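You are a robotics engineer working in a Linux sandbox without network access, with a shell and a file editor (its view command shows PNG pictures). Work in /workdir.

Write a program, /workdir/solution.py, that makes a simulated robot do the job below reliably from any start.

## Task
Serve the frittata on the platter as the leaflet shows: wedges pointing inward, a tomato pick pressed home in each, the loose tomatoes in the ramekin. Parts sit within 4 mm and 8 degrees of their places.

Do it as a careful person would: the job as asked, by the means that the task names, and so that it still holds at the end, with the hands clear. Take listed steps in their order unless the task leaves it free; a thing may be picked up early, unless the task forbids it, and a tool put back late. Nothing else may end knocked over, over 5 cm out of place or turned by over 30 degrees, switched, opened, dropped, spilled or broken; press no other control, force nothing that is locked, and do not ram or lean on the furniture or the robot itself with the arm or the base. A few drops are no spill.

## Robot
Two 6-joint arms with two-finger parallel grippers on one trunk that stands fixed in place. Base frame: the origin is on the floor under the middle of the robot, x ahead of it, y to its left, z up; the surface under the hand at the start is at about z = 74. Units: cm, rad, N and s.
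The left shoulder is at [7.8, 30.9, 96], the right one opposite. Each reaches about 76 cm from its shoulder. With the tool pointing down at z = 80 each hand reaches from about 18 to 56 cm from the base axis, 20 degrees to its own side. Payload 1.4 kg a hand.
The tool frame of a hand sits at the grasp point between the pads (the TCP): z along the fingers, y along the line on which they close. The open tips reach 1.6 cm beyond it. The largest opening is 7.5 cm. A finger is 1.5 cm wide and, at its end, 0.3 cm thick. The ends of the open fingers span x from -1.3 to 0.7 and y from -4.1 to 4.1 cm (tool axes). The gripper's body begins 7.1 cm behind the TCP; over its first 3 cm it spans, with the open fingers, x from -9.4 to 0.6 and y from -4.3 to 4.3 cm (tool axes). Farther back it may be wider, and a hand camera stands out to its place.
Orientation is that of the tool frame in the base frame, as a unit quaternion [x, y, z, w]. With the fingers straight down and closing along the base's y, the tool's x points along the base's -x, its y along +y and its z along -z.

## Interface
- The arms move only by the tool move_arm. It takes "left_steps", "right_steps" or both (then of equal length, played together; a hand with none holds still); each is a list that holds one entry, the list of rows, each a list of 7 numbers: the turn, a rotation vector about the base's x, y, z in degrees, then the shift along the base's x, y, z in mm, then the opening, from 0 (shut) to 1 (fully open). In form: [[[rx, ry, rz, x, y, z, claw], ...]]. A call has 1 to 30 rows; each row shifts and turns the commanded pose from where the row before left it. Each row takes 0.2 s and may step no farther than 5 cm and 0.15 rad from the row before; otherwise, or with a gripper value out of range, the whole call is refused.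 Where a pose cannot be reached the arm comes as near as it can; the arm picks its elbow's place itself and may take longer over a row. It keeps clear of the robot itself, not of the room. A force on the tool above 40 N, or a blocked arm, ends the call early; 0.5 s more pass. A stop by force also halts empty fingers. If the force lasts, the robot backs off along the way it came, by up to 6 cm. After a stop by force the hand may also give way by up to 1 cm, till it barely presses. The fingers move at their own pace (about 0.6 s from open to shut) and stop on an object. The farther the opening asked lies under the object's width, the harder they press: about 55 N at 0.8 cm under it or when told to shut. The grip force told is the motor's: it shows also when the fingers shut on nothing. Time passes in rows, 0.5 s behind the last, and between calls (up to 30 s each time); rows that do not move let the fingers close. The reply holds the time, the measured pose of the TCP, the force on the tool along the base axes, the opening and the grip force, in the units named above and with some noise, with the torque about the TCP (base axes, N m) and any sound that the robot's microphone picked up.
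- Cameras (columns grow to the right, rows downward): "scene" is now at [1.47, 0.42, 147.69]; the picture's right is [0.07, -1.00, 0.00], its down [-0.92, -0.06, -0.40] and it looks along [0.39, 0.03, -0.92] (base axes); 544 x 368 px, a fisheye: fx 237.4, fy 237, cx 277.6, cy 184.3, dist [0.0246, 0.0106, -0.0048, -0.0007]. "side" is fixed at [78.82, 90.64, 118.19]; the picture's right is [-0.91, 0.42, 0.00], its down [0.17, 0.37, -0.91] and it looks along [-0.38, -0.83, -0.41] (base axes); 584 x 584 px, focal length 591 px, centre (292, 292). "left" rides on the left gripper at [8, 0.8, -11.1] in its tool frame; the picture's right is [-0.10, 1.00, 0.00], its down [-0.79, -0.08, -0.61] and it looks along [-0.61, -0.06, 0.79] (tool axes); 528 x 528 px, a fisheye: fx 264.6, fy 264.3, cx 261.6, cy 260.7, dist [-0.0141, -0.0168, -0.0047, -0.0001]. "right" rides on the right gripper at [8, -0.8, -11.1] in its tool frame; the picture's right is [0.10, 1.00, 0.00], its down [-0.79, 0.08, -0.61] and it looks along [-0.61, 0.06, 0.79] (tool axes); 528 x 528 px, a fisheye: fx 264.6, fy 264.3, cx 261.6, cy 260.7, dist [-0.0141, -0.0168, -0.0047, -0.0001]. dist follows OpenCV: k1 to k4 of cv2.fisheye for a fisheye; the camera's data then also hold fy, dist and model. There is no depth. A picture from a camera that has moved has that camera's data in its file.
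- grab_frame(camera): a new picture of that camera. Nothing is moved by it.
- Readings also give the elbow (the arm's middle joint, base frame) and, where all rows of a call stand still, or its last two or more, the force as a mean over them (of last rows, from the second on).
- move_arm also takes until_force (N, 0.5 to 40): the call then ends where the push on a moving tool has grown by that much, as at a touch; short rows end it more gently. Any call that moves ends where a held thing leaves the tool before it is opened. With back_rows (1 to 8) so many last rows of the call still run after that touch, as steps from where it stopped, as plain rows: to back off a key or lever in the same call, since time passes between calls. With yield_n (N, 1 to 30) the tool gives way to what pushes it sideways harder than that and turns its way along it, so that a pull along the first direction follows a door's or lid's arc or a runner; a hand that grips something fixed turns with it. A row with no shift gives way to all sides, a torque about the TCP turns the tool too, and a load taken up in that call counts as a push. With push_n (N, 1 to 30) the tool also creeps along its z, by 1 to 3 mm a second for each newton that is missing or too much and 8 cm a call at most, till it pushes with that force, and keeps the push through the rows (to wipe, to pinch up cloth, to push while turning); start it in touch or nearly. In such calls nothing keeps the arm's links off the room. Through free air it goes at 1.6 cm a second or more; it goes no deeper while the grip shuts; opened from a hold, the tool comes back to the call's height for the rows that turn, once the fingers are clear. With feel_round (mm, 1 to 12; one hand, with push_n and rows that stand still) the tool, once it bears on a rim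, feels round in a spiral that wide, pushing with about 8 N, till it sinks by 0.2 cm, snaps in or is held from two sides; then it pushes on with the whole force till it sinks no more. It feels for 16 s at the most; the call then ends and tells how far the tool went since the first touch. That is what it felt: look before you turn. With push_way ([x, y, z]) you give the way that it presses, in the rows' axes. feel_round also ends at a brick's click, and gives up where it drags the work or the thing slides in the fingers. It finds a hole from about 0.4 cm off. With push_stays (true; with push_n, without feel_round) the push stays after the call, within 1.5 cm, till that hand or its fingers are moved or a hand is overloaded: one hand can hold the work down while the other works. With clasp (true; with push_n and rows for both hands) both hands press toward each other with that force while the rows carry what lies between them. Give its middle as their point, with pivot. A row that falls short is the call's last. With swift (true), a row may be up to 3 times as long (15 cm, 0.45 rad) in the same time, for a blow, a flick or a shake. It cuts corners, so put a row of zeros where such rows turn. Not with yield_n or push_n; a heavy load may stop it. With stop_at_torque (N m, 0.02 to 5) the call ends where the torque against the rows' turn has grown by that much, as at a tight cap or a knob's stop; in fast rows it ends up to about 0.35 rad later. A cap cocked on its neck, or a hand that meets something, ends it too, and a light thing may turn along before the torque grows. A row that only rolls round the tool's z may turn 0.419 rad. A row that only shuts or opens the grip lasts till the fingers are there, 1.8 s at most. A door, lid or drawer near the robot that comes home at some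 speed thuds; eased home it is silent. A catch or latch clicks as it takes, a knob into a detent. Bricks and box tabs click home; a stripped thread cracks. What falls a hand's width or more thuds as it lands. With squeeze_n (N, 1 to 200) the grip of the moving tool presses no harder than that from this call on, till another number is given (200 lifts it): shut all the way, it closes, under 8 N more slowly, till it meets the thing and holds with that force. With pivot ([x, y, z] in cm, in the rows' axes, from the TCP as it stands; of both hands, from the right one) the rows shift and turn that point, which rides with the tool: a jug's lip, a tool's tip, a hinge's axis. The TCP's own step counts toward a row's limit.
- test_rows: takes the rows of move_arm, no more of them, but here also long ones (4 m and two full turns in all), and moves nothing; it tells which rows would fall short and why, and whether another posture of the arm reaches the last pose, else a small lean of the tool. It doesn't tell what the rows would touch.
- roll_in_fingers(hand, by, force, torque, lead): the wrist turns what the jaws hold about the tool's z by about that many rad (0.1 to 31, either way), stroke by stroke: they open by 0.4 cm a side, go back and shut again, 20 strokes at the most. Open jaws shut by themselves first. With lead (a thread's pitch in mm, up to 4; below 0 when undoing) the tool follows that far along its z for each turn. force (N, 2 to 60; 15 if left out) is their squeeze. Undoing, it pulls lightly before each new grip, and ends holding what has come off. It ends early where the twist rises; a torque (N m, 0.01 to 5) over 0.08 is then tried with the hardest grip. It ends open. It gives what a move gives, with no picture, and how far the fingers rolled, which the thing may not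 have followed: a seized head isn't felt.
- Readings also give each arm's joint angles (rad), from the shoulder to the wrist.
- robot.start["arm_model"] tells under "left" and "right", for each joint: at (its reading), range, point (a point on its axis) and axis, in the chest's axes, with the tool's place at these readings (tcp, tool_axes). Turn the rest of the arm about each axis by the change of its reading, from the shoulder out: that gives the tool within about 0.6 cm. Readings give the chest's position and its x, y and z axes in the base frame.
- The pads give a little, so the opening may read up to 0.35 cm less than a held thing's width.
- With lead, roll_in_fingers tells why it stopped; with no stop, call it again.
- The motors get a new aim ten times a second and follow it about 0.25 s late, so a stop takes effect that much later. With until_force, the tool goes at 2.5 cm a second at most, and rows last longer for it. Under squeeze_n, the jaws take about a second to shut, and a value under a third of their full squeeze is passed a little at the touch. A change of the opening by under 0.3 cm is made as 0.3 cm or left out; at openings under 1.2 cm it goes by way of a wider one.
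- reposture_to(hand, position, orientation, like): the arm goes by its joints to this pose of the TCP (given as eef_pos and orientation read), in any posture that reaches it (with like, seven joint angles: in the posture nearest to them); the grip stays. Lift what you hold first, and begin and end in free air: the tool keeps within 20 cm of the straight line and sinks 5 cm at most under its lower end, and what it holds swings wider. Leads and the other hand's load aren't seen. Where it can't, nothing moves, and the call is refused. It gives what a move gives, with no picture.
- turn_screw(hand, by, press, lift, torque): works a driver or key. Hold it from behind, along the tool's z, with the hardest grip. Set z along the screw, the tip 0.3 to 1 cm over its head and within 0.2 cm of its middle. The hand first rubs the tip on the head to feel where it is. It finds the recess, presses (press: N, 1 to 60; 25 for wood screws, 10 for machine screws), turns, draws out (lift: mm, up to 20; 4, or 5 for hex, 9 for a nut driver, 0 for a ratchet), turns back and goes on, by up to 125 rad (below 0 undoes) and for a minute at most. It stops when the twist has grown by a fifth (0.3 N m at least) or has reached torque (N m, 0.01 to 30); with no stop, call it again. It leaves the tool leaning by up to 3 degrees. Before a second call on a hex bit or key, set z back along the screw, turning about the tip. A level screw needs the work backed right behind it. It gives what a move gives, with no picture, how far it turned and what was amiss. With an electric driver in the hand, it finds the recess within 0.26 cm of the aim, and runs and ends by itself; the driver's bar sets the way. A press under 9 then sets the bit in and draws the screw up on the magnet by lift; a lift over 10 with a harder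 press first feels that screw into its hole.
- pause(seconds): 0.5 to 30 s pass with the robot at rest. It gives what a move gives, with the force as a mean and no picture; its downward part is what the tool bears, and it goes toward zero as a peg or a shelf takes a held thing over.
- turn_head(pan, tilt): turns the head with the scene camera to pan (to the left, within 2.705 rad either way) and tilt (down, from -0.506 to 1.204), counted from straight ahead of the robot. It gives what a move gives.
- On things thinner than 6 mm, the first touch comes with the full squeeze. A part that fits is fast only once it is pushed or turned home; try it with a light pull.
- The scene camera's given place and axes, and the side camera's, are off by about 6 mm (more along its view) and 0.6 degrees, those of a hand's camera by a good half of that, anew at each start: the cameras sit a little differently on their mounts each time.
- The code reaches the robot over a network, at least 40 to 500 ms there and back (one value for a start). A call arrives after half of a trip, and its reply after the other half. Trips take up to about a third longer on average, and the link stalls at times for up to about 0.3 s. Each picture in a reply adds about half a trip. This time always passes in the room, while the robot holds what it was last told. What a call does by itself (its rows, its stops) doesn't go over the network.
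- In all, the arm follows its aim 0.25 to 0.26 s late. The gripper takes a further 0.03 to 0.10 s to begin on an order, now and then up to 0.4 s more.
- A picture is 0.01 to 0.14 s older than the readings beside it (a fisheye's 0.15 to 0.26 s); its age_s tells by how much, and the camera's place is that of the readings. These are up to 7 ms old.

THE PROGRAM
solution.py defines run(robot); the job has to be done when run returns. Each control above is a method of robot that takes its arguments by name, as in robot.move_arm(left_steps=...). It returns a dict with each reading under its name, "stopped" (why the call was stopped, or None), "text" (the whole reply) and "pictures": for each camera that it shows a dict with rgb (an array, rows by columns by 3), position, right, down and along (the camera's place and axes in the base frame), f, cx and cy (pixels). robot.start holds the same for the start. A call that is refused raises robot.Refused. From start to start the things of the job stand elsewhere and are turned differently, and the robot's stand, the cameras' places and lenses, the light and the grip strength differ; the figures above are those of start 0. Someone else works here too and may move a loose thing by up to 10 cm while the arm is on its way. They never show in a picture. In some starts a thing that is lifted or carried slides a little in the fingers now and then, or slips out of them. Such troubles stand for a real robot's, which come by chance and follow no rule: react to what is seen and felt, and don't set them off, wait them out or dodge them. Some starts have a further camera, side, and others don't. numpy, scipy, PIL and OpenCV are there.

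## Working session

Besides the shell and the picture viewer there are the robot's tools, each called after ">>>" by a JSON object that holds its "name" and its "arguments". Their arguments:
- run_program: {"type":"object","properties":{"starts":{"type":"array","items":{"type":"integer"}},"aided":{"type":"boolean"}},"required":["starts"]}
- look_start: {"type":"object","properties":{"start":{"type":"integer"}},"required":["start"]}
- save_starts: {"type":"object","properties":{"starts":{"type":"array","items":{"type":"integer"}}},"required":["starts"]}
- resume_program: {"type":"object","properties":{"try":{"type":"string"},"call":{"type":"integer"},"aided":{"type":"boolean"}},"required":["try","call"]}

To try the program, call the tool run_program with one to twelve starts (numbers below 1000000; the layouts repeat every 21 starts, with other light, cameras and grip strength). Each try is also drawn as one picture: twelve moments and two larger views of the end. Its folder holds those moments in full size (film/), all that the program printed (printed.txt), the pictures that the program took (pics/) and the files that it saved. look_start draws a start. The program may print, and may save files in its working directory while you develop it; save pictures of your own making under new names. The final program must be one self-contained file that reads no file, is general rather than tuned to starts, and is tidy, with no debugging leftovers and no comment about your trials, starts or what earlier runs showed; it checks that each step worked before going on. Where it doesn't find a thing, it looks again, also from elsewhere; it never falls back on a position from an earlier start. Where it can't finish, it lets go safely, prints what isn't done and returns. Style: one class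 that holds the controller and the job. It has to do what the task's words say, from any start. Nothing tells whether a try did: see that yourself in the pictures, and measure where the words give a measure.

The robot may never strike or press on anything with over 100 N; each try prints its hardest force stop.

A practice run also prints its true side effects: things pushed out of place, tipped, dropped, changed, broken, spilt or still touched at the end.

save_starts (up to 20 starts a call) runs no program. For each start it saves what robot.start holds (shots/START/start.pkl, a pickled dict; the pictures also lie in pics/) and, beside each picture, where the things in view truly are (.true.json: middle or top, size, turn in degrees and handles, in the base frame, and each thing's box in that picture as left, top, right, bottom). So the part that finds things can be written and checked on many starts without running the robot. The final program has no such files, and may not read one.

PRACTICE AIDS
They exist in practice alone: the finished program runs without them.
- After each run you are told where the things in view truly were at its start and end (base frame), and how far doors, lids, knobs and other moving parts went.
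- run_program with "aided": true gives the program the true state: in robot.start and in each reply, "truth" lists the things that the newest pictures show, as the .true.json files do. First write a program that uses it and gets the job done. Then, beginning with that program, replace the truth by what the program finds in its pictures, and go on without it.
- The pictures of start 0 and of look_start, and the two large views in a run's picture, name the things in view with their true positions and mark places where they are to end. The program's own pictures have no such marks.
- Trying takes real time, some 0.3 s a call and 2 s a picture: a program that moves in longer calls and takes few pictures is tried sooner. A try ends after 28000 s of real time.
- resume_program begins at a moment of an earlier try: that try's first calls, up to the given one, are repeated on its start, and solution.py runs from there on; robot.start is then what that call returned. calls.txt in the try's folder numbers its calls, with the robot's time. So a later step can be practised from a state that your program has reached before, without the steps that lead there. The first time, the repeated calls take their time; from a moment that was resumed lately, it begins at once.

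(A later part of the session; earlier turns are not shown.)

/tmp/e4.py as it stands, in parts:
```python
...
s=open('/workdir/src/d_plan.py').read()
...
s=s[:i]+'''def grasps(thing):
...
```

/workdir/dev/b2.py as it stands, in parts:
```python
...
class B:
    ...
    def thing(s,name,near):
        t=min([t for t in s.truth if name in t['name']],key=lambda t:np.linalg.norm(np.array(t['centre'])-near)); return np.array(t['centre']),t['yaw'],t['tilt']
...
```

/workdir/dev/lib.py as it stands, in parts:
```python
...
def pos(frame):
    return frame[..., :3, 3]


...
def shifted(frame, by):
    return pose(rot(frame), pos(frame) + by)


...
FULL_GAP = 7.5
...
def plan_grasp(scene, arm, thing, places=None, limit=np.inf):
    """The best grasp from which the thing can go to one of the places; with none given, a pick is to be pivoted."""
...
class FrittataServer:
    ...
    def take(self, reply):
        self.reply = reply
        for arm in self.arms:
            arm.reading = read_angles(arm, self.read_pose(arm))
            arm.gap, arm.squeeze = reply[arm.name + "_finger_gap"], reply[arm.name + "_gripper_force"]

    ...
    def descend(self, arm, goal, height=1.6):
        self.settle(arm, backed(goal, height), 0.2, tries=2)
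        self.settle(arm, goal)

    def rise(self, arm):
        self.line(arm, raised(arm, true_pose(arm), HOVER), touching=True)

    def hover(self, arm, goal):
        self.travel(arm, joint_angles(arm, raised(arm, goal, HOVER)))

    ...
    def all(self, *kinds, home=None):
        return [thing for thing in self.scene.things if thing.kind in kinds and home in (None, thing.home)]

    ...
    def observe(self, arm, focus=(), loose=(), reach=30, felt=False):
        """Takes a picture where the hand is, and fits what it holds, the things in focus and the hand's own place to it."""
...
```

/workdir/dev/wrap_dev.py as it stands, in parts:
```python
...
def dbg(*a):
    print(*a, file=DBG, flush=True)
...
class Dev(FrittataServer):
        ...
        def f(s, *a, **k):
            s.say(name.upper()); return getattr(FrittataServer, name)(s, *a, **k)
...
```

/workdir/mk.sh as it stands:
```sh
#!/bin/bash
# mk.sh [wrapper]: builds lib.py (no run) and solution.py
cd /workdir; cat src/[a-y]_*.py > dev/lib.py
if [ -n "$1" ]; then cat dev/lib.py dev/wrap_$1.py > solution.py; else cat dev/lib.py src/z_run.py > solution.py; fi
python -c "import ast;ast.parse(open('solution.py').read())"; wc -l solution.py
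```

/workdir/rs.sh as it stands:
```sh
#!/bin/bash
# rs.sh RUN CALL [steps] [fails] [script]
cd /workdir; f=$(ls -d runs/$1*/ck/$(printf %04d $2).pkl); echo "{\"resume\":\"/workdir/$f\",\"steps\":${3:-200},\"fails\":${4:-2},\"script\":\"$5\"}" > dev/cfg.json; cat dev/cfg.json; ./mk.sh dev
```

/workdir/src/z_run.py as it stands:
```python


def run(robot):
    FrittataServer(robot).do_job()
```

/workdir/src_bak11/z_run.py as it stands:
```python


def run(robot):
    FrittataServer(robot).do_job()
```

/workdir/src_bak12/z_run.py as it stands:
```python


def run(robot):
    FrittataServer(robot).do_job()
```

```bash
cd /workdir; cat dev/s52.py; cat dev/gs.py; cat dev/wrap_dev.py
```

```text
arm = s.right
def raw(rows):
    c = s.robot.clock; s.take(s.robot.move_arm(right_steps=[rows], squeeze_n=200)); arm.claw = rows[-1][6]; return s.robot.clock - c
def row(gap, dz=0.0): return [0, 0, 0, 0, 0, dz, gap / FULL_GAP]
rng = np.random.default_rng(2)
for t in s.all('tomato') + s.all('pick'):
    g = plan_grasp(s.scene, arm, t)
    if not g or g.width > 2.4 or g.cost > 5: continue
    try:
        arm.claw = g.gap / FULL_GAP; s.hover(arm, g.tool); p = g.thing.pose; s.observe(arm, [g.thing], [g.thing]); s.descend(arm, shifted(g.tool, pos(g.thing.pose) - pos(p)))
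    except RuntimeError as e:
        dbg('ERR', e); continue
    dbg('NEW', t.kind, pos(t.pose))
    for i in range(45):
        a = round(rng.uniform(3.0, min(g.gap, 3.9)), 2); b = round(rng.uniform(2.19, 2.42), 2); raw([row(a)]); g0 = arm.gap
        dt = raw([row(b)])
        dbg('RES', t.kind, a, g0, b, arm.gap, arm.squeeze, '%.1f' % dt)
        if arm.gap < 2.33 and arm.squeeze < 0.4 or arm.gap < 2.1: break
    raw([row(g.gap)]); s.rise(arm)
import sys,collections
L=[l.split() for l in open('/workdir/runs/%s/dbg.txt'%sys.argv[1]) if l.startswith(('RES','NEW'))]
G=[]
for l in L:
    if l[0]=='NEW': G.append([])
    else: G[-1].append([l[1]]+list(map(float,l[2:])))
B=collections.defaultdict(list)
for g in G:
    if not g: continue
    print(g[0][0],len(g),' | '.join('%.2f>%.2f %.2f/%.1f t%.1f'%tuple(r[2:]) for r in g[-3:]))
    for r in g: B[round(r[3]/0.02)*0.02].append(r)
for b in sorted(B): print('%.2f'%b,' '.join('%.0f%s'%(r[5],'' if r[6]<1.35 else '(%.1f)'%r[6]) for r in B[b]))


import pickle, copy, os, json, time, glob, traceback, sys
np.set_printoptions(precision=2, suppress=True, linewidth=220)
DBG = None
def dbg(*a):
    print(*a, file=DBG, flush=True)
class Counting:
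    def __init__(s, robot, n): s.r, s.n, s.start, s.Refused, s.truth, s.clock = robot, n, robot.start, robot.Refused, [], 0
    def __getattr__(s, name):
        f = getattr(s.r, name)
        def call(**k):
            r = f(**k); s.n += 1; s.clock = r.get("clock", s.clock)
            if r.get("truth"): s.truth = r["truth"]
            for ln in r["text"].split("\n"):
                if name != "grab_frame" and not ln.startswith(('clock', 'left_', 'right_', 'chest', 'head pan', 'left joints allow', 'right joints allow', 'stops so far')): dbg('   TEXT', s.n, ln[:200])
            return r
        return call
def yawd(T): return round(float(np.degrees(heading(T[:3, 0]))), 1)
class Dev(FrittataServer):
    def say(s, *a): dbg('[%d %.0fs]' % (s.robot.n, s.robot.clock), *a)
    def truth_of(s, t):
        m = [u for u in s.robot.truth if u['name'].split()[-1] == t.kind]
        if not m: return ''
        u = min(m, key=lambda u: norm(np.array(u['centre']) - pos(t.pose)))
        return 'true %s %s/%s' % (u['centre'], u['yaw'], u['tilt'])
    def overlay(s, view, tag):
        k = 1.5; im = cv2.resize((255 * (view.rgb[..., ::-1] / 255.) ** .75).astype(np.uint8), None, fx=k, fy=k, interpolation=cv2.INTER_CUBIC)
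        for t in s.scene.things + [a.load for a in s.arms if a.load]:
            for part in t.parts:
                P, _ = outline(part, apply(inverse(t.pose), pos(view.eye)))
                for p in project(view, apply(t.pose, P))[::2]: cv2.circle(im, tuple(np.int32((p.clip(-999, 2000) * k - .5) * 16)), 12, (255, 255, 0), -1, cv2.LINE_AA, 4)
        os.makedirs('ov', exist_ok=True); cv2.imwrite('ov/%04d_%s.jpg' % (s.robot.n, tag), im)
    def observe(s, arm, focus=(), loose=(), *a, **k):
        before = [t.pose for t in focus]; held = arm.held; s.seen = None
        state = copy.deepcopy(dict(arms=s.arms, things=s.scene.things, focus=focus, loose=loose, platter=s.platter))
        try: return super().observe(arm, focus, loose, *a, **k)
        finally:
            v = s.seen; s.overlay(v, arm.name[0])
            os.makedirs('obs', exist_ok=True); pickle.dump((state, arm.name, s.pic, s.robot.truth), open('obs/%04d.pkl' % s.robot.n, 'wb'))
            s.say('  obs', arm.name[0], 'slack', v.slack * 1e3, *['| %s %s %s d%s m%.2f/%d %s' % (t.kind, pos(t.pose), yawd(t.pose), twist_to(b, t.pose) * [57, 57, 57, 1, 1, 1], t.match, t.due, s.truth_of(t)) for t, b in zip(focus, before)],
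                  *(['| HELD %s at %s d%s m%.2f/%d b%.0f %s' % (pos(arm.held), pos(true_pose(arm) @ arm.held), twist_to(held, arm.held) * [57, 57, 57, 1, 1, 1], arm.load.match, arm.load.due, np.degrees(tip_angle(arm.held)), s.truth_of(arm.load))] if arm.load else []))
    def inspect(s, arm, thing, *a):
        b = thing.pose; s.views = []; s.pics = []; state = copy.deepcopy(dict(arms=s.arms, things=s.scene.things, platter=s.platter, thing=thing))
        try: super().inspect(arm, thing, *a)
        finally:
            os.makedirs('ins', exist_ok=True); pickle.dump((state, arm.name, s.pics, [v.way for v in s.views], s.robot.truth), open('ins/%04d.pkl' % s.robot.n, 'wb'))
            for i, v in enumerate(s.views): s.overlay(v, 'i%d' % i)
            L = inverse(s.platter.pose) @ thing.pose; k = (np.floor(heading(pos(L)) / SECTOR) + .5) * SECTOR
            s.say('  INSPECT', thing.kind, 'd', twist_to(b, thing.pose) * [57, 57, 57, 1, 1, 1], 'm%.2f/%d' % (thing.match, thing.due), 'local', pos(L) @ about(2, k) - [9.08, 0, 2.1] if thing.kind == 'wedge' else pos(L), '%.0f' % np.degrees(wrap(heading(L[:3, 0]) - k)), 'platter', pos(s.platter.pose), yawd(s.platter.pose), 'elev', [round(np.degrees(np.arcsin(unit(pos(v.eye) - pos(thing.pose))[2]))) for v in s.views]); s.views = []
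    def sight_pick(s, arm):
        b = arm.held; s.views = []; s.pics = []; state = copy.deepcopy(dict(arms=s.arms, things=s.scene.things))
        try: super().sight_pick(arm)
        finally:
            arm.load.pose = s.views[0].tool @ arm.held; v = s.views[1]; v.slack = v.arm.slack; v.tool, v.eye = mounted(v, v.arm.flaws)
            for i, v in enumerate(s.views): s.overlay(v, 's%d' % i)
            os.makedirs('two', exist_ok=True); pickle.dump((state, s.pics, s.robot.truth), open('two/%04d.pkl' % s.robot.n, 'wb'))
            s.say('  SIGHT', pos(arm.held), 'b%.0f->%.0f' % tuple(np.degrees([tip_angle(b), tip_angle(arm.held)])), 'y%.2f' % arm.held[1, 2], 'at', pos(arm.load.pose), 'tilt %.0f' % np.degrees(np.arccos(arm.load.pose[2, 2])), s.truth_of(arm.load), 'hs', v.slack * 1e3)
    def line(s, arm, goal, *a, **k):
        super().line(arm, goal, *a, **k)
        if arm.load and arm.load.kind == 'pick': s.say('  line lack', pos(goal @ arm.held) - pos(true_pose(arm) @ arm.held), s.reply[arm.name + '_ft_force'])
    def look(s, arm):
        s.pic = s.robot.grab_frame(camera=arm.name)["pictures"][arm.name]; s.pics = getattr(s, 'pics', [])[-4:] + [s.pic]; s.seen = make_view(s.pic, arm, s.other(arm)); arm.reading = s.seen.reading; s.views = getattr(s, 'views', [])[-4:] + [s.seen]; return s.seen
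    def follow(s, arms, paths, touching=False, **k):
        pre = [dict(hand=a.name, n=s.robot.n, q0=a.reading, c0=a.command, w0=a.way, t0=true_angles(a), goal=np.array(p)[-1], rows=len(p), touching=touching) for a, p in zip(arms, paths)]
        try: super().follow(arms, paths, touching, **k)
        finally:
            with open('follow.pkl', 'ab') as f:
                for a, d in zip(arms, pre): pickle.dump(dict(d, q1=a.reading, c1=a.command, w1=a.way, t1=true_angles(a), F=s.reply[a.name + '_ft_force'], loads=joint_loads(a, a.reading)), f)
    def send(s, arms, commands, **k):
        r = super().send(arms, commands, **k)
        if getattr(s, 'pressing', 0): a = arms[0]; s.say('  press', s.reply[a.name + '_ft_force'], apply(true_pose(a), pos(a.held)))
        if getattr(s, 'verbose', 0):
            a = arms[0]; J = jacobian(a, a.reading, FINGERTIP); dq = a.command - a.reading
            s.say('   send', a.name[0], apply(true_pose(a), FINGERTIP), 'dq', dq * 1e3, 'F', np.linalg.lstsq(J[:3].T, dq * STIFFNESS, rcond=None)[0], s.reply[a.name + '_ft_force'], a.gap)
        return r
    def settle(s, arm, goal, *a, **k):
        n = s.robot.n; super().settle(arm, goal, *a, **k); p = a[1] if len(a) > 1 else PAD; s.say('  settle', arm.name[0], s.robot.n - n, apply(goal, p) - apply(true_pose(arm), p))
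    def fingers(s, arm, gap, *a):
        super().fingers(arm, gap, *a); s.say('  fingers %.2f' % gap, *a, (arm.gap, arm.squeeze))
    def find_hole(s, arm, wedge):
        s.views = []
        try: super().find_hole(arm, wedge)
        finally:
            for i, v in enumerate(s.views): s.overlay(v, 'h%d' % i)
            s.say('  HOLE', [hole_depth(s.views, wedge.pose @ pose(about(0, a), np.zeros(3)), but(s.scene.things, wedge)) for a in FLIPS], wedge.hole_seen, wedge.pose[:3, 2], 'm%.2f' % wedge.match)
    def press_home(s, arm):
        s.pressing = True
        try: super().press_home(arm)
        finally: s.pressing = False
    def take_up(s, g):
        R = rot(g.tool) @ DOWNWARD; bank = np.arcsin(R[2, 1]); yaw = heading(R[:, 1]) - np.pi / 2; m = (about(2, yaw) @ about(0, bank)).T @ R
        s.say('TAKE', g.arm.name, g.thing.kind, pos(g.thing.pose), 'gap %.1f cost %.1f' % (g.gap, g.cost), 'ybt', np.degrees([wrap(yaw), bank, np.arctan2(m[2, 0], m[0, 0])]).round(), 'at', apply(inverse(g.thing.pose) @ g.tool, PAD), 'I' * g.thing.inspected); return super().take_up(g)
    def choose_release(s, arm, places):
        r = super().choose_release(arm, places); s.say('  release', pos(r.frame), yawd(r.frame), 'gap %.1f cost %.1f' % (r.gap, r.cost)); return r
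    def tr(s, tag=''):
        s.robot.grab_frame(camera='scene'); T = s.robot.truth; p = [u for u in T if 'platter' in u['name']][0]; a = np.radians(p['yaw'] + 90); out = []
        for u in T:
            d = np.array(u['centre']) - p['centre']
            if 'wedge' in u['name'] and norm(d[:2]) < 13:
                k = int(np.floor((heading(d) - a) / SECTOR)) % 6; mid = (k + .5) * SECTOR + a; out.append((k, *((d @ about(2, mid))[:2] - [9.08, 0]).round(1).tolist(), round(np.degrees(wrap(np.radians(u['yaw']) - mid)))))
        s.say('TR', tag, p['centre'], p['yaw'], sorted(out))
    def save(s):
        for a in s.arms: a.seen = None
        d = {k: v for k, v in vars(s).items() if k not in ('robot', 'seen', 'pic', 'reply', 'views', 'pics')}; d['scene'] = Record(things=s.scene.things, field=None, lane=s.scene.lane); d['reply'] = {k: v for k, v in s.reply.items() if k != 'pictures'}
        if getattr(s, 'field_id', None) != id(s.scene.field):
            s.field_id = id(s.scene.field); s.field_file = d['field_file'] = os.path.abspath('field%d.npy' % s.robot.n); np.save(s.field_file, s.scene.field.astype(np.float16))
        os.makedirs('ck', exist_ok=True); pickle.dump((s.robot.n, d), open('ck/%04d.pkl' % s.robot.n, 'wb'))
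for name in ('pivot', 'pierce', 'true_up', 'slide_platter', 'shove', 'seek', 'survey', 'recover', 'lay_aside', 'set_down', 'park'):
    def make(name):
        def f(s, *a, **k):
            s.say(name.upper()); return getattr(FrittataServer, name)(s, *a, **k)
        return f
    setattr(Dev, name, make(name))
def run(robot):
    global DBG
    DBG = open('dbg.txt', 'w'); cfg = json.load(open('/workdir/dev/cfg.json')); t0 = time.time()
    if robot.start['clock'] > 0.5:
        n, d = pickle.load(open(cfg['resume'], 'rb')); s = Dev.__new__(Dev); vars(s).update(d); s.robot = Counting(robot, n)
        s.checked = False; s.searches = getattr(s, 'searches', Counter())
        s.scene.field = np.load(s.field_file).astype(np.float32); s.field_id = id(s.scene.field)
        for t in s.scene.things: t.parts = PIERCED_WEDGE if pierced(t) else SHAPES[t.kind]
        for t in s.scene.things: t.hole_seen = False; t.inspected = getattr(t, 'inspected', False)
        for a in s.arms: a.midlines = getattr(a, 'midlines', [0.0])
        for a in s.arms: a.rival = arm_spheres(s.other(a), joint_angles(s.other(a), HOME[s.other(a).name]))
        if n == 48: s.scene.lane = np.linspace(pos(s.platter.pose), workplace(s.scene, s.arms, s.platter), 12)
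    else:
        s = Dev(Counting(robot, 0)); s.begin(); s.say('found', {k: len(s.all(k)) for k in COUNTS}, pos(s.platter.pose), yawd(s.platter.pose), s.scene.lane[-1])
    import builtins; old = builtins.print
    def both(*a, **k):
        if 'file' not in k: s.say('PRINT', *a)
        old(*a, **k)
    globals()['print'] = both
    try:
        if cfg.get('script'): exec(open(cfg["script"]).read(), dict(globals(), s=s))
        else:
            for i in range(cfg.get('steps', 200)):
                s.save(); s.say('STEP', i, {k: len(s.all(k, home=True)) for k in ORDER}, sum(map(pierced, s.scene.things)), 'real %.0f' % (time.time() - t0))
                if not s.step(): break
                if sum(s.failures.values()) > cfg.get('fails', 99): break
            s.save(); [s.withdraw(a) for a in s.arms]; s.report(); s.tr('end')
        s.save()
    except Exception:
        dbg(traceback.format_exc()); old(traceback.format_exc()[-700:])
    old('calls', s.robot.n, [len(s.all(k, home=True)) for k in ORDER[:3]], sum(map(pierced, s.scene.things)), 'real %.0f' % (time.time() - t0))
```

```bash
cd /workdir; python dev/gs.py 060_start39; ls runs | tail -22; tail -5 runs/060_start39/calls.txt | cut -c1-200; cat runs/060_start39/printed.txt | tail
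```

```text
tomato 34 3.55>2.22 2.18/9.3 t1.1 | 2.98>2.38 2.40/1.2 t1.2 | 3.10>2.29 2.30/0.1 t1.9
tomato 3 3.39>2.33 2.34/1.8 t1.0 | 3.42>2.41 2.43/0.3 t5.6 | 3.62>2.32 2.30/0.0 t1.7
tomato 2 3.52>2.31 2.34/0.0 t1.7 | 3.84>2.24 2.24/0.2 t1.0
tomato 1 3.65>2.32 2.30/0.1 t1.7
pick 7 3.14>2.20 2.21/9.4 t1.0 | 3.90>2.29 2.21/9.8 t1.3 | 3.33>2.20 2.21/0.1 t1.2
pick 2 3.23>2.27 2.24/8.9 t1.2 | 3.14>2.19 2.24/0.1 t1.3
pick 10 3.36>2.34 2.24/7.6 t1.2 | 3.84>2.39 2.43/0.0 t5.6 | 3.74>2.20 2.08/4.5 t1.2
pick 5 3.62>2.28 2.21/9.5 t1.3 | 3.42>2.38 2.40/0.0 t1.4 | 3.71>2.32 2.30/0.0 t1.0
pick 7 3.62>2.23 2.21/11.4 t1.1 | 3.52>2.26 2.21/9.4 t1.2 | 3.14>2.19 2.21/0.0 t1.2
2.20 4 4 9 10 9 0 0 4 6 0
2.22 9 9
2.24 9 6 9 3 0 3 5 5 11(1.5) 11
2.26 8 4 9 10 4 9
2.28 8 8 8 2 0(1.9) 10 9 10 9
2.30 8
2.32 2 2 2 2 0(1.7) 0(1.7) 0(1.7) 2 0 2 9
2.34 1(5.6) 7 2 8
2.36 1 1 6 1 1 1(5.6) 1(5.7)
2.38 0(5.6) 1 7 0(1.4)
2.40 0(5.6) 1 0 0 0(5.6) 1 0(5.6)
050_start5
050_start6
050_start7
051_start28
051_start29
051_start3
051_start30
051_start35
051_start37
051_start39
051_start4
051_start40
051_start5
052_start39
053_start39
054_start39
055_start39
056_start39
057_start39
058_start39
059_start39
060_start39
349 736.5 s move_arm
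350 737.5 s move_arm
351 738.7 s move_arm
352 739.7 s move_arm
353 742.4 s move_arm
calls 353 [0, 0, 0] 0 real 259
```

```bash
cd /workdir; cat src/g_handle.py
```

```text
    # ------------------------------------------------------------ handling things

    def take_up(self, grasp):
        """Looks at the thing from above its grasp, goes down, grips it and lifts it; tells whether it did.

        A flat look tells too little of the distance, so for such a grasp the thing is inspected first and planned for anew.
        """
        arm, thing, planned = grasp.arm, grasp.thing, grasp.thing.pose
        if not thing.inspected and unit(pos(backed(grasp.tool, HOVER) @ arm.seat) - pos(planned))[2] < 0.6:
            self.inspect(arm, thing)
            return False
        arm.claw, thing.tries = grasp.gap / FULL_GAP, thing.tries + 1
        self.hover(arm, grasp.tool)
        self.observe(arm, [thing], [] if thing.inspected else [thing])
        if has_shifted(thing, planned):
            self.inspect(arm, thing)
            raise RuntimeError("the %s has shifted" % thing.kind)
        if not self.grip(grasp, shifted(grasp.tool, pos(thing.pose) - pos(planned))):
            self.fingers(arm, grasp.gap)
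            self.rise(arm)
            self.lose(thing)
            raise RuntimeError("the grip on the %s failed" % thing.kind)
        if thing.kind == "ramekin":
            thing.pose = squared(thing, true_pose(arm))
        self.observe(arm, [thing], [thing], 12, felt=True)
        arm.load, arm.held, arm.grip = thing, centred(arm, thing, inverse(true_pose(arm)) @ thing.pose), arm.gap
        self.scene.things, thing.origin, thing.home, thing.inspected = but(self.scene.things, thing), thing.pose, False, False
        self.rise(arm)
        return True

    def grip(self, grasp, tool):
        """Goes down to this pose, or onto the table if that is just below, and closes the fingers; tells whether they hold the thing."""
        arm, squeeze = grasp.arm, {"wedge": SNUGLY, "ramekin": FIRMLY}.get(grasp.thing.kind)
        self.descend(arm, tool)
        if hand_points(tool, grasp.gap)[:, 2].min() < TABLE + 0.2:
            self.line(arm, shifted(tool, -0.4 * UP), touching=True)
        if norm(pos(true_pose(arm)) - pos(tool)) > 0.7 or not self.close_on(arm, grasp.width):
            return False
        least = 0.9 * arm.gap - 0.15
        if squeeze:
            # Under a limit on the squeeze, the fingers keep up the grip even if the thing shifts in them.
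            self.fingers(arm, 0, squeeze)
        return arm.gap > least

    def choose_release(self, arm, places):
        arm.load.pose = true_pose(arm) @ arm.held
        release = plan_release(self.scene, arm, places())
        if release is None:
            raise RuntimeError("the %s cannot be set down as it is held" % arm.load.kind)
        return release

    def set_down(self, arm, places, focus=()):
        """Sets what the hand holds on the best of the places, which a function lists, and looks where it came to lie."""
        thing = arm.load
        for _ in range(3):
            release = self.choose_release(arm, places)
            if norm(twist_to(true_pose(arm), raised(arm, release.frame @ inverse(arm.held), HOVER)) * [6, 6, 6, 1, 1, 1]) < 2:
                break
            self.hover(arm, release.frame @ inverse(arm.held))
            self.observe(arm, focus)
        local = inverse(self.platter.pose) @ release.frame

        def goal(height):
            return raised(arm, self.platter.pose @ local @ inverse(arm.held), height)

        self.line(arm, goal(1.5))
        if focus:
            self.observe(arm, focus)
        self.settle(arm, goal(0.6), 0.15, pos(arm.held), 2)
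        self.line(arm, goal(-0.1), touching=True)
        self.settle(arm, goal(-0.1), 0.15, pos(arm.held), 3, touching=True)
        self.let_go(arm, release.gap)
        thing.pose = self.platter.pose @ local
        thing.pose = shifted(thing.pose, -fall(thing) * UP)
        if topples(thing):
            self.lose(thing)
        elif among(self.platter, focus):
            self.inspect(arm, thing)
        else:
            self.observe(arm, [*focus, thing], [thing], 12)

    def let_go(self, arm, gap):
        arm.load.pose = true_pose(arm) @ arm.held
        self.scene.things.append(arm.load)
        arm.load = None
        self.fingers(arm, gap)
        self.rise(arm)

    def lay_aside(self, arm, user):
        """Lays what the hand holds where it is handy for the arm that is to use it and no lost thing can be, or else where it was."""
        arm.load.pose, arm.load.tries = true_pose(arm) @ arm.held, arm.load.tries - 1
        spare = spare_places(self.scene, arm, user, arm.load, 30)
        for thing in self.lost:
            spare.costs += 200 * (norm(pos(spare.frames) - pos(thing.pose)) < thing.parts[0].size + 15)
        frames, costs = np.vstack([spare.frames, [arm.load.origin]]), np.r_[spare.costs, 150]
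        self.set_down(arm, lambda: choice(np.vstack([frames, shifted(frames, 0.5 * UP)]), np.r_[costs, costs + 10]))

    def shove(self, arm, push):
        thing = push.thing
        if not thing.inspected:
            return self.inspect(arm, thing)
        arm.claw, thing.tries = 0.0, thing.tries + 1
        self.hover(arm, push.start)
        self.observe(arm, [thing])
        self.descend(arm, push.start)
        self.line(arm, push.end, 0.4, touching=True)
        self.line(arm, shifted(true_pose(arm), 0.8 * unit(pos(push.start) - pos(push.end)) + 0.5 * UP), touching=True)
        self.rise(arm)
        thing.pose = push.after
        self.lose(thing)

    def slide_platter(self, goal):
        """Pinches the rim and draws the platter to a place."""
        way, planned = (goal - pos(self.platter.pose)) * [1, 1, 0], pos(self.platter.pose)
        pinches = [pinch for pinch in (plan_slide(self.scene, arm, self.platter, way) for arm in self.arms) if pinch]
        if not pinches:
            raise RuntimeError("the platter's rim cannot be reached")
        pinch = min(pinches, key=lambda pinch: pinch.cost)
        arm, pinch.arm.claw = pinch.arm, RIM_GAP / FULL_GAP
        self.hover(arm, pinch.tool)
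        self.observe(arm, [self.platter], [self.platter])
        if norm(pos(self.platter.pose) - planned) > 1:
            raise RuntimeError("the platter has shifted")
        self.descend(arm, shifted(pinch.tool, pos(self.platter.pose) - planned - 0.15 * UP))
        self.fingers(arm, 0, 30)
        start, frame, gone = true_pose(arm), self.platter.pose, 0.0
        try:
            for _ in range(int(norm(way) / 2.5) + 4):
                # Steps are added to the command, so that the soft joints keep the load that they have taken up.
                step = joint_angles(arm, shifted(start, min(gone + 2.5, norm(way)) * unit(way) - 0.2 * UP)) - true_angles(arm)
                if not 0.15 < arm.gap < 1.4 or not self.send([arm], [arm.command + np.outer(steady(10), step)]):
                    raise RuntimeError("the hand is not on the rim")
                gone = (apply(true_pose(arm), FINGERTIP) - apply(start, FINGERTIP)) @ unit(way)
                self.move_platter(shifted(frame, gone * unit(way)))
                if gone > norm(way) - 0.4:
                    break
        finally:
            self.relax([arm])
            self.fingers(arm, RIM_GAP)
            self.rise(arm)
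            self.observe(arm, [self.platter], [self.platter])

    def pivot(self, arm):
        """While one hand holds a pick lightly by its tomato, a fingertip of the other swings its stick downward."""
        helper = self.other(arm)
        tool, rotation = plan_pivot(self.scene, arm, helper)
        self.park(helper)
        self.travel(arm, joint_angles(arm, tool))

        def pegs(angles, backs):
            return joint_angles(helper, peg_poses(true_pose(arm), arm.held, rotation, angles, backs))

        helper.claw, aim = 0.0, TIP_ANGLE
        self.travel(helper, pegs(tip_angle(arm.held) + deg(30), 7)[0], meeting=True)
        self.sight_pick(arm)
        for _ in range(3 if tip_angle(arm.held) < MOST_TIP_ANGLE else 0):
            side = np.sign(tip_angle(arm.held) - TIP_ANGLE)
            first, last = tip_angle(arm.held) + side * deg(32), aim + side * deg(6)
            self.swing(helper, pegs(first, 2.5)[0])
            self.follow([helper], [np.vstack([pegs(first, [1.6, 0.8, 0.2]), pegs(first + eased(16) * (last - first), 0)])], touching=True)
            self.follow([helper], [pegs(last + side * deg(14), [0, 0, 1, 2.5, 4.5, 6, 7])], touching=True)
            self.fingers(arm, 0, FIRMLY)
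            self.sight_pick(arm)
            if abs(tip_angle(arm.held) - TIP_ANGLE) < deg(10):
                return self.park(helper)
            aim -= np.clip(tip_angle(arm.held) - TIP_ANGLE, -0.25, 0.25)
            self.fingers(arm, 0, GENTLY)
        raise RuntimeError("the pick does not turn in the fingers")

    def press_home(self, arm):
        """Pushes down at the tip of the held pick, harder and harder, until it is heard to snap in.

        The joints give way as far as the push loads them. The robot may stop the hand for that, but the push has acted by then.
        """
        rest, give = arm.command, jacobian(arm, arm.reading, apply(arm.held, PICK_TIP))[:3].T @ -UP / STIFFNESS
        for force in range(5, 36, 5):
            self.send([arm], [arm.command + np.outer([0.25, 0.5, 0.75, 1, 1, 1], rest + force * give - arm.command)])
            snapped = "snap" in self.reply["text"]
            if snapped or not arm.load:
                break
        self.relax([arm])
        if not snapped:
            raise RuntimeError("the pick did not go home")

    def enter_hole(self, arm, wedge):
        """Lowers the tip of the held pick into the hole.

        Where it stalls, it is tried a little nearer and farther. The hole's funnel draws the wedge toward
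        a tip that is off, which tells where to aim.
        """
        def goal(height):
            upright = turn_between(rot(true_pose(arm)) @ arm.held[:3, 2], UP) @ rot(true_pose(arm))
            return placed(upright, pos(arm.held), apply(wedge.pose, PICK_SEAT) + height * UP + aim + offset * polar(heading(upright[:, 2])))

        aim = np.zeros(3)
        for offset in (0, -0.2, 0.3, -0.5, 0.6, -0.2, 0.2):
            hole = apply(wedge.pose, HOLE)
            self.line(arm, goal(2.8), touching=True)
            self.observe(arm, [wedge], [wedge])
            aim = np.clip(aim + bool(offset) * (hole - apply(wedge.pose, HOLE)) * [1, 1, 0], -0.4, 0.4)
            self.settle(arm, goal(2.5), 0.1, apply(arm.held, PICK_TIP))
            self.line(arm, goal(0.7), 0.4, touching=True)
            if apply(true_pose(arm), pos(arm.held))[2] < apply(wedge.pose, PICK_SEAT)[2] + 1.3:
                return self.line(arm, goal(-0.1), touching=True)
            self.line(arm, shifted(true_pose(arm), 1.5 * UP), touching=True)
        raise RuntimeError("the pick missed the hole")

    def pierce(self, arm, wedge):
        """Leads the held pick into the hole of a wedge and presses it home."""
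        release = self.choose_release(arm, lambda: pick_places(wedge, arm.held))
        self.hover(arm, shifted(release.frame @ inverse(arm.held), 1.5 * UP))
        self.observe(arm, [wedge], [wedge])
        self.enter_hole(arm, wedge)
        self.press_home(arm)
        wedge.pose = shifted(wedge.pose, (apply(true_pose(arm), pos(arm.held)) - apply(wedge.pose, PICK_SEAT)) * [1, 1, 0])
        arm.load, wedge.parts, wedge.home, wedge.tries = None, PIERCED_WEDGE, False, 0
        self.true_up(arm, wedge)
        self.fingers(arm, release.gap)
        self.rise(arm)
        self.inspect(arm, wedge)

    def true_up(self, arm, wedge):
        """Piercing draws a wedge a little aside; the hand lifts it by its pick just clear of the floor and centres it in its slot."""
        self.observe(arm, [wedge], [wedge], 12, felt=True)
        held, lack = inverse(true_pose(arm)) @ wedge.pose, twist_to(wedge.pose, nearest_slot(self.platter, wedge)) * [0, 0, 1, 1, 1, 0]
        if norm(lack * [0, 0, 2, 1, 1, 0]) > 0.15:
            goal = shifted(nudged(wedge.pose, lack), 0.2 * UP) @ inverse(held)
            self.line(arm, goal, touching=True)
            self.settle(arm, goal, 0.08, pos(held), touching=True)
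            wedge.pose = nudged(wedge.pose, twist_to(wedge.pose, true_pose(arm) @ held) * [0, 0, 1, 1, 1, 0])
```

```bash
cd /workdir; cat > dev/s53.py <<'EOF'
arm = s.right
def raw(rows, sq=200):
    c = s.robot.clock; s.take(s.robot.move_arm(right_steps=[rows], **({'squeeze_n': sq} if sq else {}))); arm.claw = rows[-1][6]; return s.robot.clock - c
def row(gap, dz=0.0): return [0, 0, 0, 0, 0, dz, gap / FULL_GAP]
rng = np.random.default_rng(3)
P = {'A231s6': lambda: raw([row(rng.uniform(2.29, 2.33))], 6),
     'B231s3': lambda: raw([row(rng.uniform(2.29, 2.33))], 3),
     'C220s3': lambda: raw([row(rng.uniform(2.15, 2.25))], 3),
     'D231s9': lambda: raw([row(rng.uniform(2.29, 2.33))], 9),
     'E231s1': lambda: raw([row(rng.uniform(2.29, 2.33))], 1)}
bad = Counter()
for t in s.all('tomato') + s.all('pick'):
    g = plan_grasp(s.scene, arm, t)
    if not g or g.width > 2.4 or g.cost > 5: continue
    try:
        arm.claw = g.gap / FULL_GAP; s.hover(arm, g.tool); p = g.thing.pose; s.observe(arm, [g.thing], [g.thing]); s.descend(arm, shifted(g.tool, pos(g.thing.pose) - pos(p)))
    except RuntimeError as e:
        dbg('ERR', e); continue
    dbg('NEW', t.kind, pos(t.pose))
    for i in range(35):
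        live = [k for k in P if bad[k] < 2]
        if not live: break
        a = round(rng.uniform(3.0, min(g.gap, 3.9)), 2); raw([row(a)]); g0 = arm.gap
        k = live[rng.integers(len(live))]; dt = P[k]()
        dbg('RES', t.kind, k, g0, round(arm.claw * FULL_GAP, 2), arm.gap, arm.squeeze, '%.1f' % dt)
        if arm.gap < 2.33 and arm.squeeze < 0.4 or arm.gap < 2.1: bad[k] += 1; break
    raw([row(g.gap)]); s.rise(arm)
EOF
cat > dev/gs2.py <<'EOF'
import sys,collections
L=[l.split() for l in open('/workdir/runs/%s/dbg.txt'%sys.argv[1]) if l.startswith(('RES','NEW'))]
G=[]
for l in L:
    if l[0]=='NEW': G.append([])
    else: G[-1].append([l[1],l[2]]+list(map(float,l[3:])))
B=collections.defaultdict(list)
for g in G:
    if not g: continue
    print(g[0][0],len(g),' | '.join('%s %.2f>%.2f %.2f/%.1f t%.1f'%tuple(r[1:]) for r in g[-2:]))
    for r in g: B[r[1]].append(r)
for b in sorted(B): print(b,' '.join('%.2f/%.0f(%.1f)'%(r[4],r[5],r[6]) for r in B[b]))
EOF
./rs.sh 051_start39 136 1 1 /workdir/dev/s53.py
```

```text
{"resume":"/workdir/runs/051_start39/ck/0136.pkl","steps":1,"fails":1,"script":"/workdir/dev/s53.py"}
2482 solution.py
```

>>> {"name": "resume_program", "arguments": {"try": "051_start39", "call": 136, "aided": true}}

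```text
start 39: the program ran to its end; ended at 1126 s after 555 calls; force stops 0; side effects: fp tomato0 broken; fp tomato2 broken; fp tomato3 broken; picture: runs/061_start39/film.png
truly, at the start (base frame, cm): serving platter middle [56.5, 1.0, 74.8], turned -90.0 degrees; salad ramekin middle [68.8, -23.0, 75.7], turned -91.0 degrees; salad tomato middle [36.9, -35.8, 75.2], turned -111.0 degrees; salad tomato middle [29.2, -19.8, 75.2], turned 104.0 degrees; salad tomato middle [76.4, -23.9, 75.2], turned 176.0 degrees; salad tomato middle [34.7, -14.5, 75.2], turned 100.0 degrees; frittata wedge middle [44.9, 40.5, 76.5], turned -99.0 degrees; frittata wedge middle [34.8, 18.4, 75.3], turned 12.0 degrees; frittata wedge middle [42.5, 28.7, 76.5], turned -41.0 degrees; frittata wedge middle [60.4, 45.8, 75.3], turned -153.0 degrees; frittata wedge middle [54.9, 30.9, 76.5], turned 91.0 degrees; frittata wedge middle [60.4, 22.0, 76.5], turned 180.0 degrees; tomato pick middle [55.1, -38.1, 75.2], turned -97.0 degrees; tomato pick middle [64.7, -35.3, 75.2], turned -121.0 degrees; tomato pick middle [48.2, -43.4, 75.2], turned 14.0 degrees; tomato pick middle [35.7, -1.2, 75.2], turned 166.0 degrees
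truly, at the end (base frame, cm): serving platter middle [42.6, 0.6, 74.8], turned -91.0 degrees; salad ramekin middle [42.6, 0.5, 76.5], turned -36.0 degrees; salad tomato middle [36.9, -35.8, 75.0], turned -111.0 degrees; salad tomato middle [29.3, -19.7, 75.2], turned 104.0 degrees; salad tomato middle [76.5, -24.3, 75.0], turned 176.0 degrees; salad tomato middle [39.3, -41.8, 75.0], turned 10.0 degrees; frittata wedge middle [44.9, 40.5, 76.5], turned -99.0 degrees; frittata wedge middle [34.8, 18.4, 75.3], turned 12.0 degrees; frittata wedge middle [42.5, 28.7, 76.5], turned -41.0 degrees; frittata wedge middle [60.4, 45.8, 75.3], turned -153.0 degrees; frittata wedge middle [54.9, 30.9, 76.5], turned 91.0 degrees; frittata wedge middle [60.4, 22.0, 76.5], turned 180.0 degrees; tomato pick middle [55.0, -37.8, 75.2], turned -162.0 degrees; tomato pick middle [65.0, -35.2, 75.2], turned -76.0 degrees; tomato pick middle [48.0, -43.5, 75.2], turned 4.0 degrees; tomato pick middle [35.4, -22.2, 75.1], turned -41.0 degrees
calls 691 [0, 0, 0] 0 real 526
```

```bash
cd /workdir; python dev/gs2.py 061_start39
```

```text
tomato 9 B231s3 3.62>2.30 2.21/5.8 t1.4 | A231s6 3.01>2.30 1.79/25.0 t1.0
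tomato 35 A231s6 3.52>2.32 2.27/3.2 t1.4 | B231s3 3.36>2.31 2.24/4.4 t1.2
tomato 16 E231s1 3.17>2.30 2.30/3.0 t1.5 | A231s6 3.30>2.30 1.79/25.6 t1.2
tomato 19 D231s9 3.68>2.31 2.21/6.3 t1.4 | D231s9 3.52>2.30 1.98/33.6 t1.2
pick 35 C220s3 3.01>2.18 2.34/2.5 t1.4 | D231s9 3.14>2.30 2.46/0.1 t1.2
pick 35 B231s3 3.17>2.31 2.30/2.8 t1.3 | C220s3 3.20>2.24 2.27/4.1 t1.2
pick 35 E231s1 3.71>2.30 2.40/0.7 t1.4 | D231s9 3.71>2.29 2.27/4.7 t1.6
pick 35 D231s9 3.81>2.32 2.27/4.3 t2.1 | D231s9 3.07>2.29 2.24/8.0 t1.0
pick 21 B231s3 3.84>2.31 2.30/2.8 t1.6 | D231s9 3.20>2.29 2.05/39.9 t1.1
A231s6 2.21/6(1.0) 1.79/25(1.0) 2.27/3(1.6) 2.34/2(1.3) 2.27/3(1.0) 2.21/6(1.2) 2.27/4(1.2) 2.21/7(1.1) 2.21/8(1.4) 2.27/3(1.4) 2.24/4(1.6) 2.30/2(1.6) 1.79/26(1.2)
B231s3 2.34/2(1.4) 2.21/6(1.4) 2.34/1(1.4) 2.21/5(1.4) 2.30/2(1.4) 2.21/5(1.3) 2.27/3(1.5) 2.30/3(1.2) 2.24/4(1.2) 2.34/2(1.4) 2.21/6(1.4) 2.34/2(1.5) 2.30/3(1.4) 2.24/4(1.2) 2.21/5(1.4) 2.21/6(1.0) 2.21/6(1.2) 2.21/6(1.2) 2.27/3(1.2) 2.24/5(1.6) 2.21/6(1.4) 2.27/4(1.1) 2.37/2(1.4) 2.34/2(1.2) 2.24/8(1.4) 2.24/6(1.6) 2.24/8(1.0) 2.24/6(1.3) 2.27/6(1.4) 2.30/3(1.6) 2.30/12(1.0) 2.30/4(1.2) 2.24/7(1.4) 2.24/7(1.0) 2.24/7(1.4) 2.21/9(1.2) 2.30/4(1.0) 2.30/4(1.2) 2.30/3(1.3) 2.24/7(1.0) 2.24/7(1.4) 2.24/6(1.4) 2.27/4(1.1) 2.24/6(1.6) 2.24/6(1.6) 2.21/9(1.4) 2.24/8(1.2) 2.34/2(1.2) 2.37/2(1.2) 2.30/4(1.2) 2.30/4(1.8) 2.21/9(1.8) 2.24/6(1.6) 2.30/3(1.2) 2.27/4(1.2) 2.24/7(1.0) 2.30/3(1.6) 2.30/3(1.2) 2.24/6(1.6) 2.27/4(1.8) 2.24/7(1.4) 2.27/4(1.2) 2.30/3(1.6)
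C220s3 2.21/6(1.8) 2.18/8(1.6) 2.24/5(1.2) 2.27/3(1.2) 2.30/2(1.6) 2.21/6(1.4) 2.34/2(1.5) 2.21/7(1.6) 2.27/4(1.4) 2.27/4(1.2) 2.21/6(1.4) 2.21/5(2.0) 2.27/3(1.4) 2.21/6(1.6) 2.30/3(1.6) 2.27/4(1.4) 2.24/6(1.4) 2.30/3(1.4) 2.21/9(1.4) 2.34/2(1.4) 2.30/3(1.4) 2.34/2(1.4) 2.34/2(1.3) 2.30/3(1.0) 2.24/7(1.0) 2.24/7(1.0) 2.21/9(1.2) 2.24/7(1.4) 2.27/5(1.2) 2.27/4(1.2) 2.24/9(1.5) 2.18/14(1.3) 2.24/7(1.2) 2.30/3(1.4) 2.27/5(1.2) 2.30/3(1.4) 2.34/2(1.4) 2.21/9(1.4) 2.34/2(1.6) 2.27/5(1.4) 2.30/2(1.2) 2.21/9(1.6) 2.34/2(1.6) 2.24/7(1.7) 2.24/7(1.8) 2.24/8(1.6) 2.24/8(1.8) 2.27/5(1.3) 2.24/7(1.4) 2.24/8(1.4) 2.30/2(1.4) 2.24/7(1.4) 2.24/7(1.2)
D231s9 2.21/7(1.2) 2.21/6(1.6) 2.21/6(1.8) 2.46/0(1.5) 2.21/5(1.6) 2.27/3(1.0) 2.21/5(1.1) 2.27/3(1.7) 2.21/6(1.6) 2.21/7(1.4) 2.21/7(1.0) 2.27/4(1.2) 2.21/6(1.4) 1.98/34(1.2) 2.30/2(1.4) 2.24/7(1.8) 2.34/2(1.3) 2.24/8(1.1) 2.34/2(1.4) 2.43/0(1.4) 2.43/0(1.2) 2.30/3(1.2) 2.46/0(1.2) 2.24/9(1.0) 2.24/7(1.1) 2.24/7(1.4) 2.30/3(1.2) 2.50/0(1.0) 2.43/0(1.2) 2.43/0(1.0) 2.21/9(1.1) 2.46/0(1.5) 2.46/0(1.2) 2.24/8(1.4) 2.30/3(1.8) 2.24/8(1.1) 2.46/0(1.2) 2.30/3(1.6) 2.27/5(1.6) 2.30/4(1.2) 2.24/9(1.0) 2.21/9(1.5) 2.24/8(1.2) 2.24/7(1.4) 2.30/3(1.4) 2.24/8(1.4) 2.30/4(1.0) 2.27/5(1.8) 2.30/3(1.2) 2.27/4(2.1) 2.24/8(1.0) 2.37/2(1.0) 2.30/3(1.2) 2.24/7(1.4) 2.05/40(1.1)
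E231s1 2.21/6(1.2) 2.24/8(1.0) 2.21/5(1.8) 2.24/4(1.6) 2.30/2(1.6) 2.27/4(1.7) 2.27/3(1.4) 2.24/6(1.4) 2.21/5(1.6) 2.30/3(1.5) 2.34/1(1.2) 2.30/3(1.6) 2.27/4(1.4) 2.37/0(1.0) 2.27/8(1.0) 2.30/4(1.6) 2.40/1(1.0) 2.30/4(1.2) 2.30/4(1.4) 2.24/7(1.5) 2.37/1(1.6) 2.37/2(1.4) 2.24/6(1.6) 2.34/2(1.4) 2.30/3(1.6) 2.27/5(1.4) 2.24/7(1.4) 2.24/6(1.2) 2.30/4(1.0) 2.37/1(1.0) 2.37/2(1.0) 2.24/6(1.0) 2.34/2(1.4) 2.40/1(1.1) 2.37/2(1.4) 2.37/1(1.6) 2.27/5(1.4) 2.37/1(1.0) 2.40/0(1.4) 2.24/7(1.5) 2.24/6(1.4) 2.27/5(1.6) 2.37/1(1.2) 2.30/3(1.4) 2.40/1(1.4) 2.24/6(1.4) 2.27/5(1.6) 2.27/5(1.7) 2.37/1(1.0) 2.34/2(1.4) 2.24/5(1.2) 2.24/6(1.4) 2.30/4(1.7) 2.30/3(1.4) 2.30/3(1.4) 2.30/4(1.5)
```

```bash
cd /workdir; cat > dev/s54.py <<'EOF'
def raw(rows, sq=200):
    c = s.robot.clock; s.take(s.robot.move_arm(**{arm.name + '_steps': [rows]}, squeeze_n=sq)); arm.claw = rows[-1][6]; return s.robot.clock - c
def row(gap, dz=0.0): return [0, 0, 0, 0, 0, dz, gap / FULL_GAP]
rng = np.random.default_rng(int(abs(s.robot.start['left_eef_pos'][0]) * 1000))
P = {'a': lambda: raw([row(rng.uniform(2.25, 2.35))]),
     'b': lambda: raw([row(rng.uniform(2.19, 2.25))]),
     'c': lambda: raw([row(rng.uniform(2.1, 2.2))], 3),
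     'd': lambda: raw([row(0)], 3)}
for t in s.all('tomato') + s.all('pick'):
    gs = [g for g in (plan_grasp(s.scene, a, t) for a in s.arms) if g and g.width <= 2.4 and g.cost < 8]
    if not gs: continue
    g = min(gs, key=lambda g: g.cost); arm = g.arm
    try:
        arm.claw = g.gap / FULL_GAP; s.hover(arm, g.tool); p = g.thing.pose; s.observe(arm, [g.thing], [g.thing]); s.descend(arm, shifted(g.tool, pos(g.thing.pose) - pos(p)))
    except RuntimeError as e:
        dbg('ERR', e); continue
    dbg('NEW', t.kind, pos(t.pose))
    for i in range(70 if t.kind == 'tomato' else 25):
        a = round(rng.uniform(3.0, max(3.1, min(g.gap, 3.9))), 2); raw([row(a)]); g0 = arm.gap
        k = 'abcd'[rng.integers(4)]; dt = P[k]()
        dbg('RES', t.kind, k, g0, round(arm.claw * FULL_GAP, 2), arm.gap, arm.squeeze, '%.1f' % dt)
        if arm.gap < 2.3 and arm.squeeze < 0.4 or arm.gap < 2.1: break
    raw([row(g.gap)]); s.rise(arm)
EOF
echo '{"steps":70,"fails":10,"script":"/workdir/dev/s54.py"}' > dev/cfg.json; ./mk.sh dev
```

```text
2482 solution.py
```

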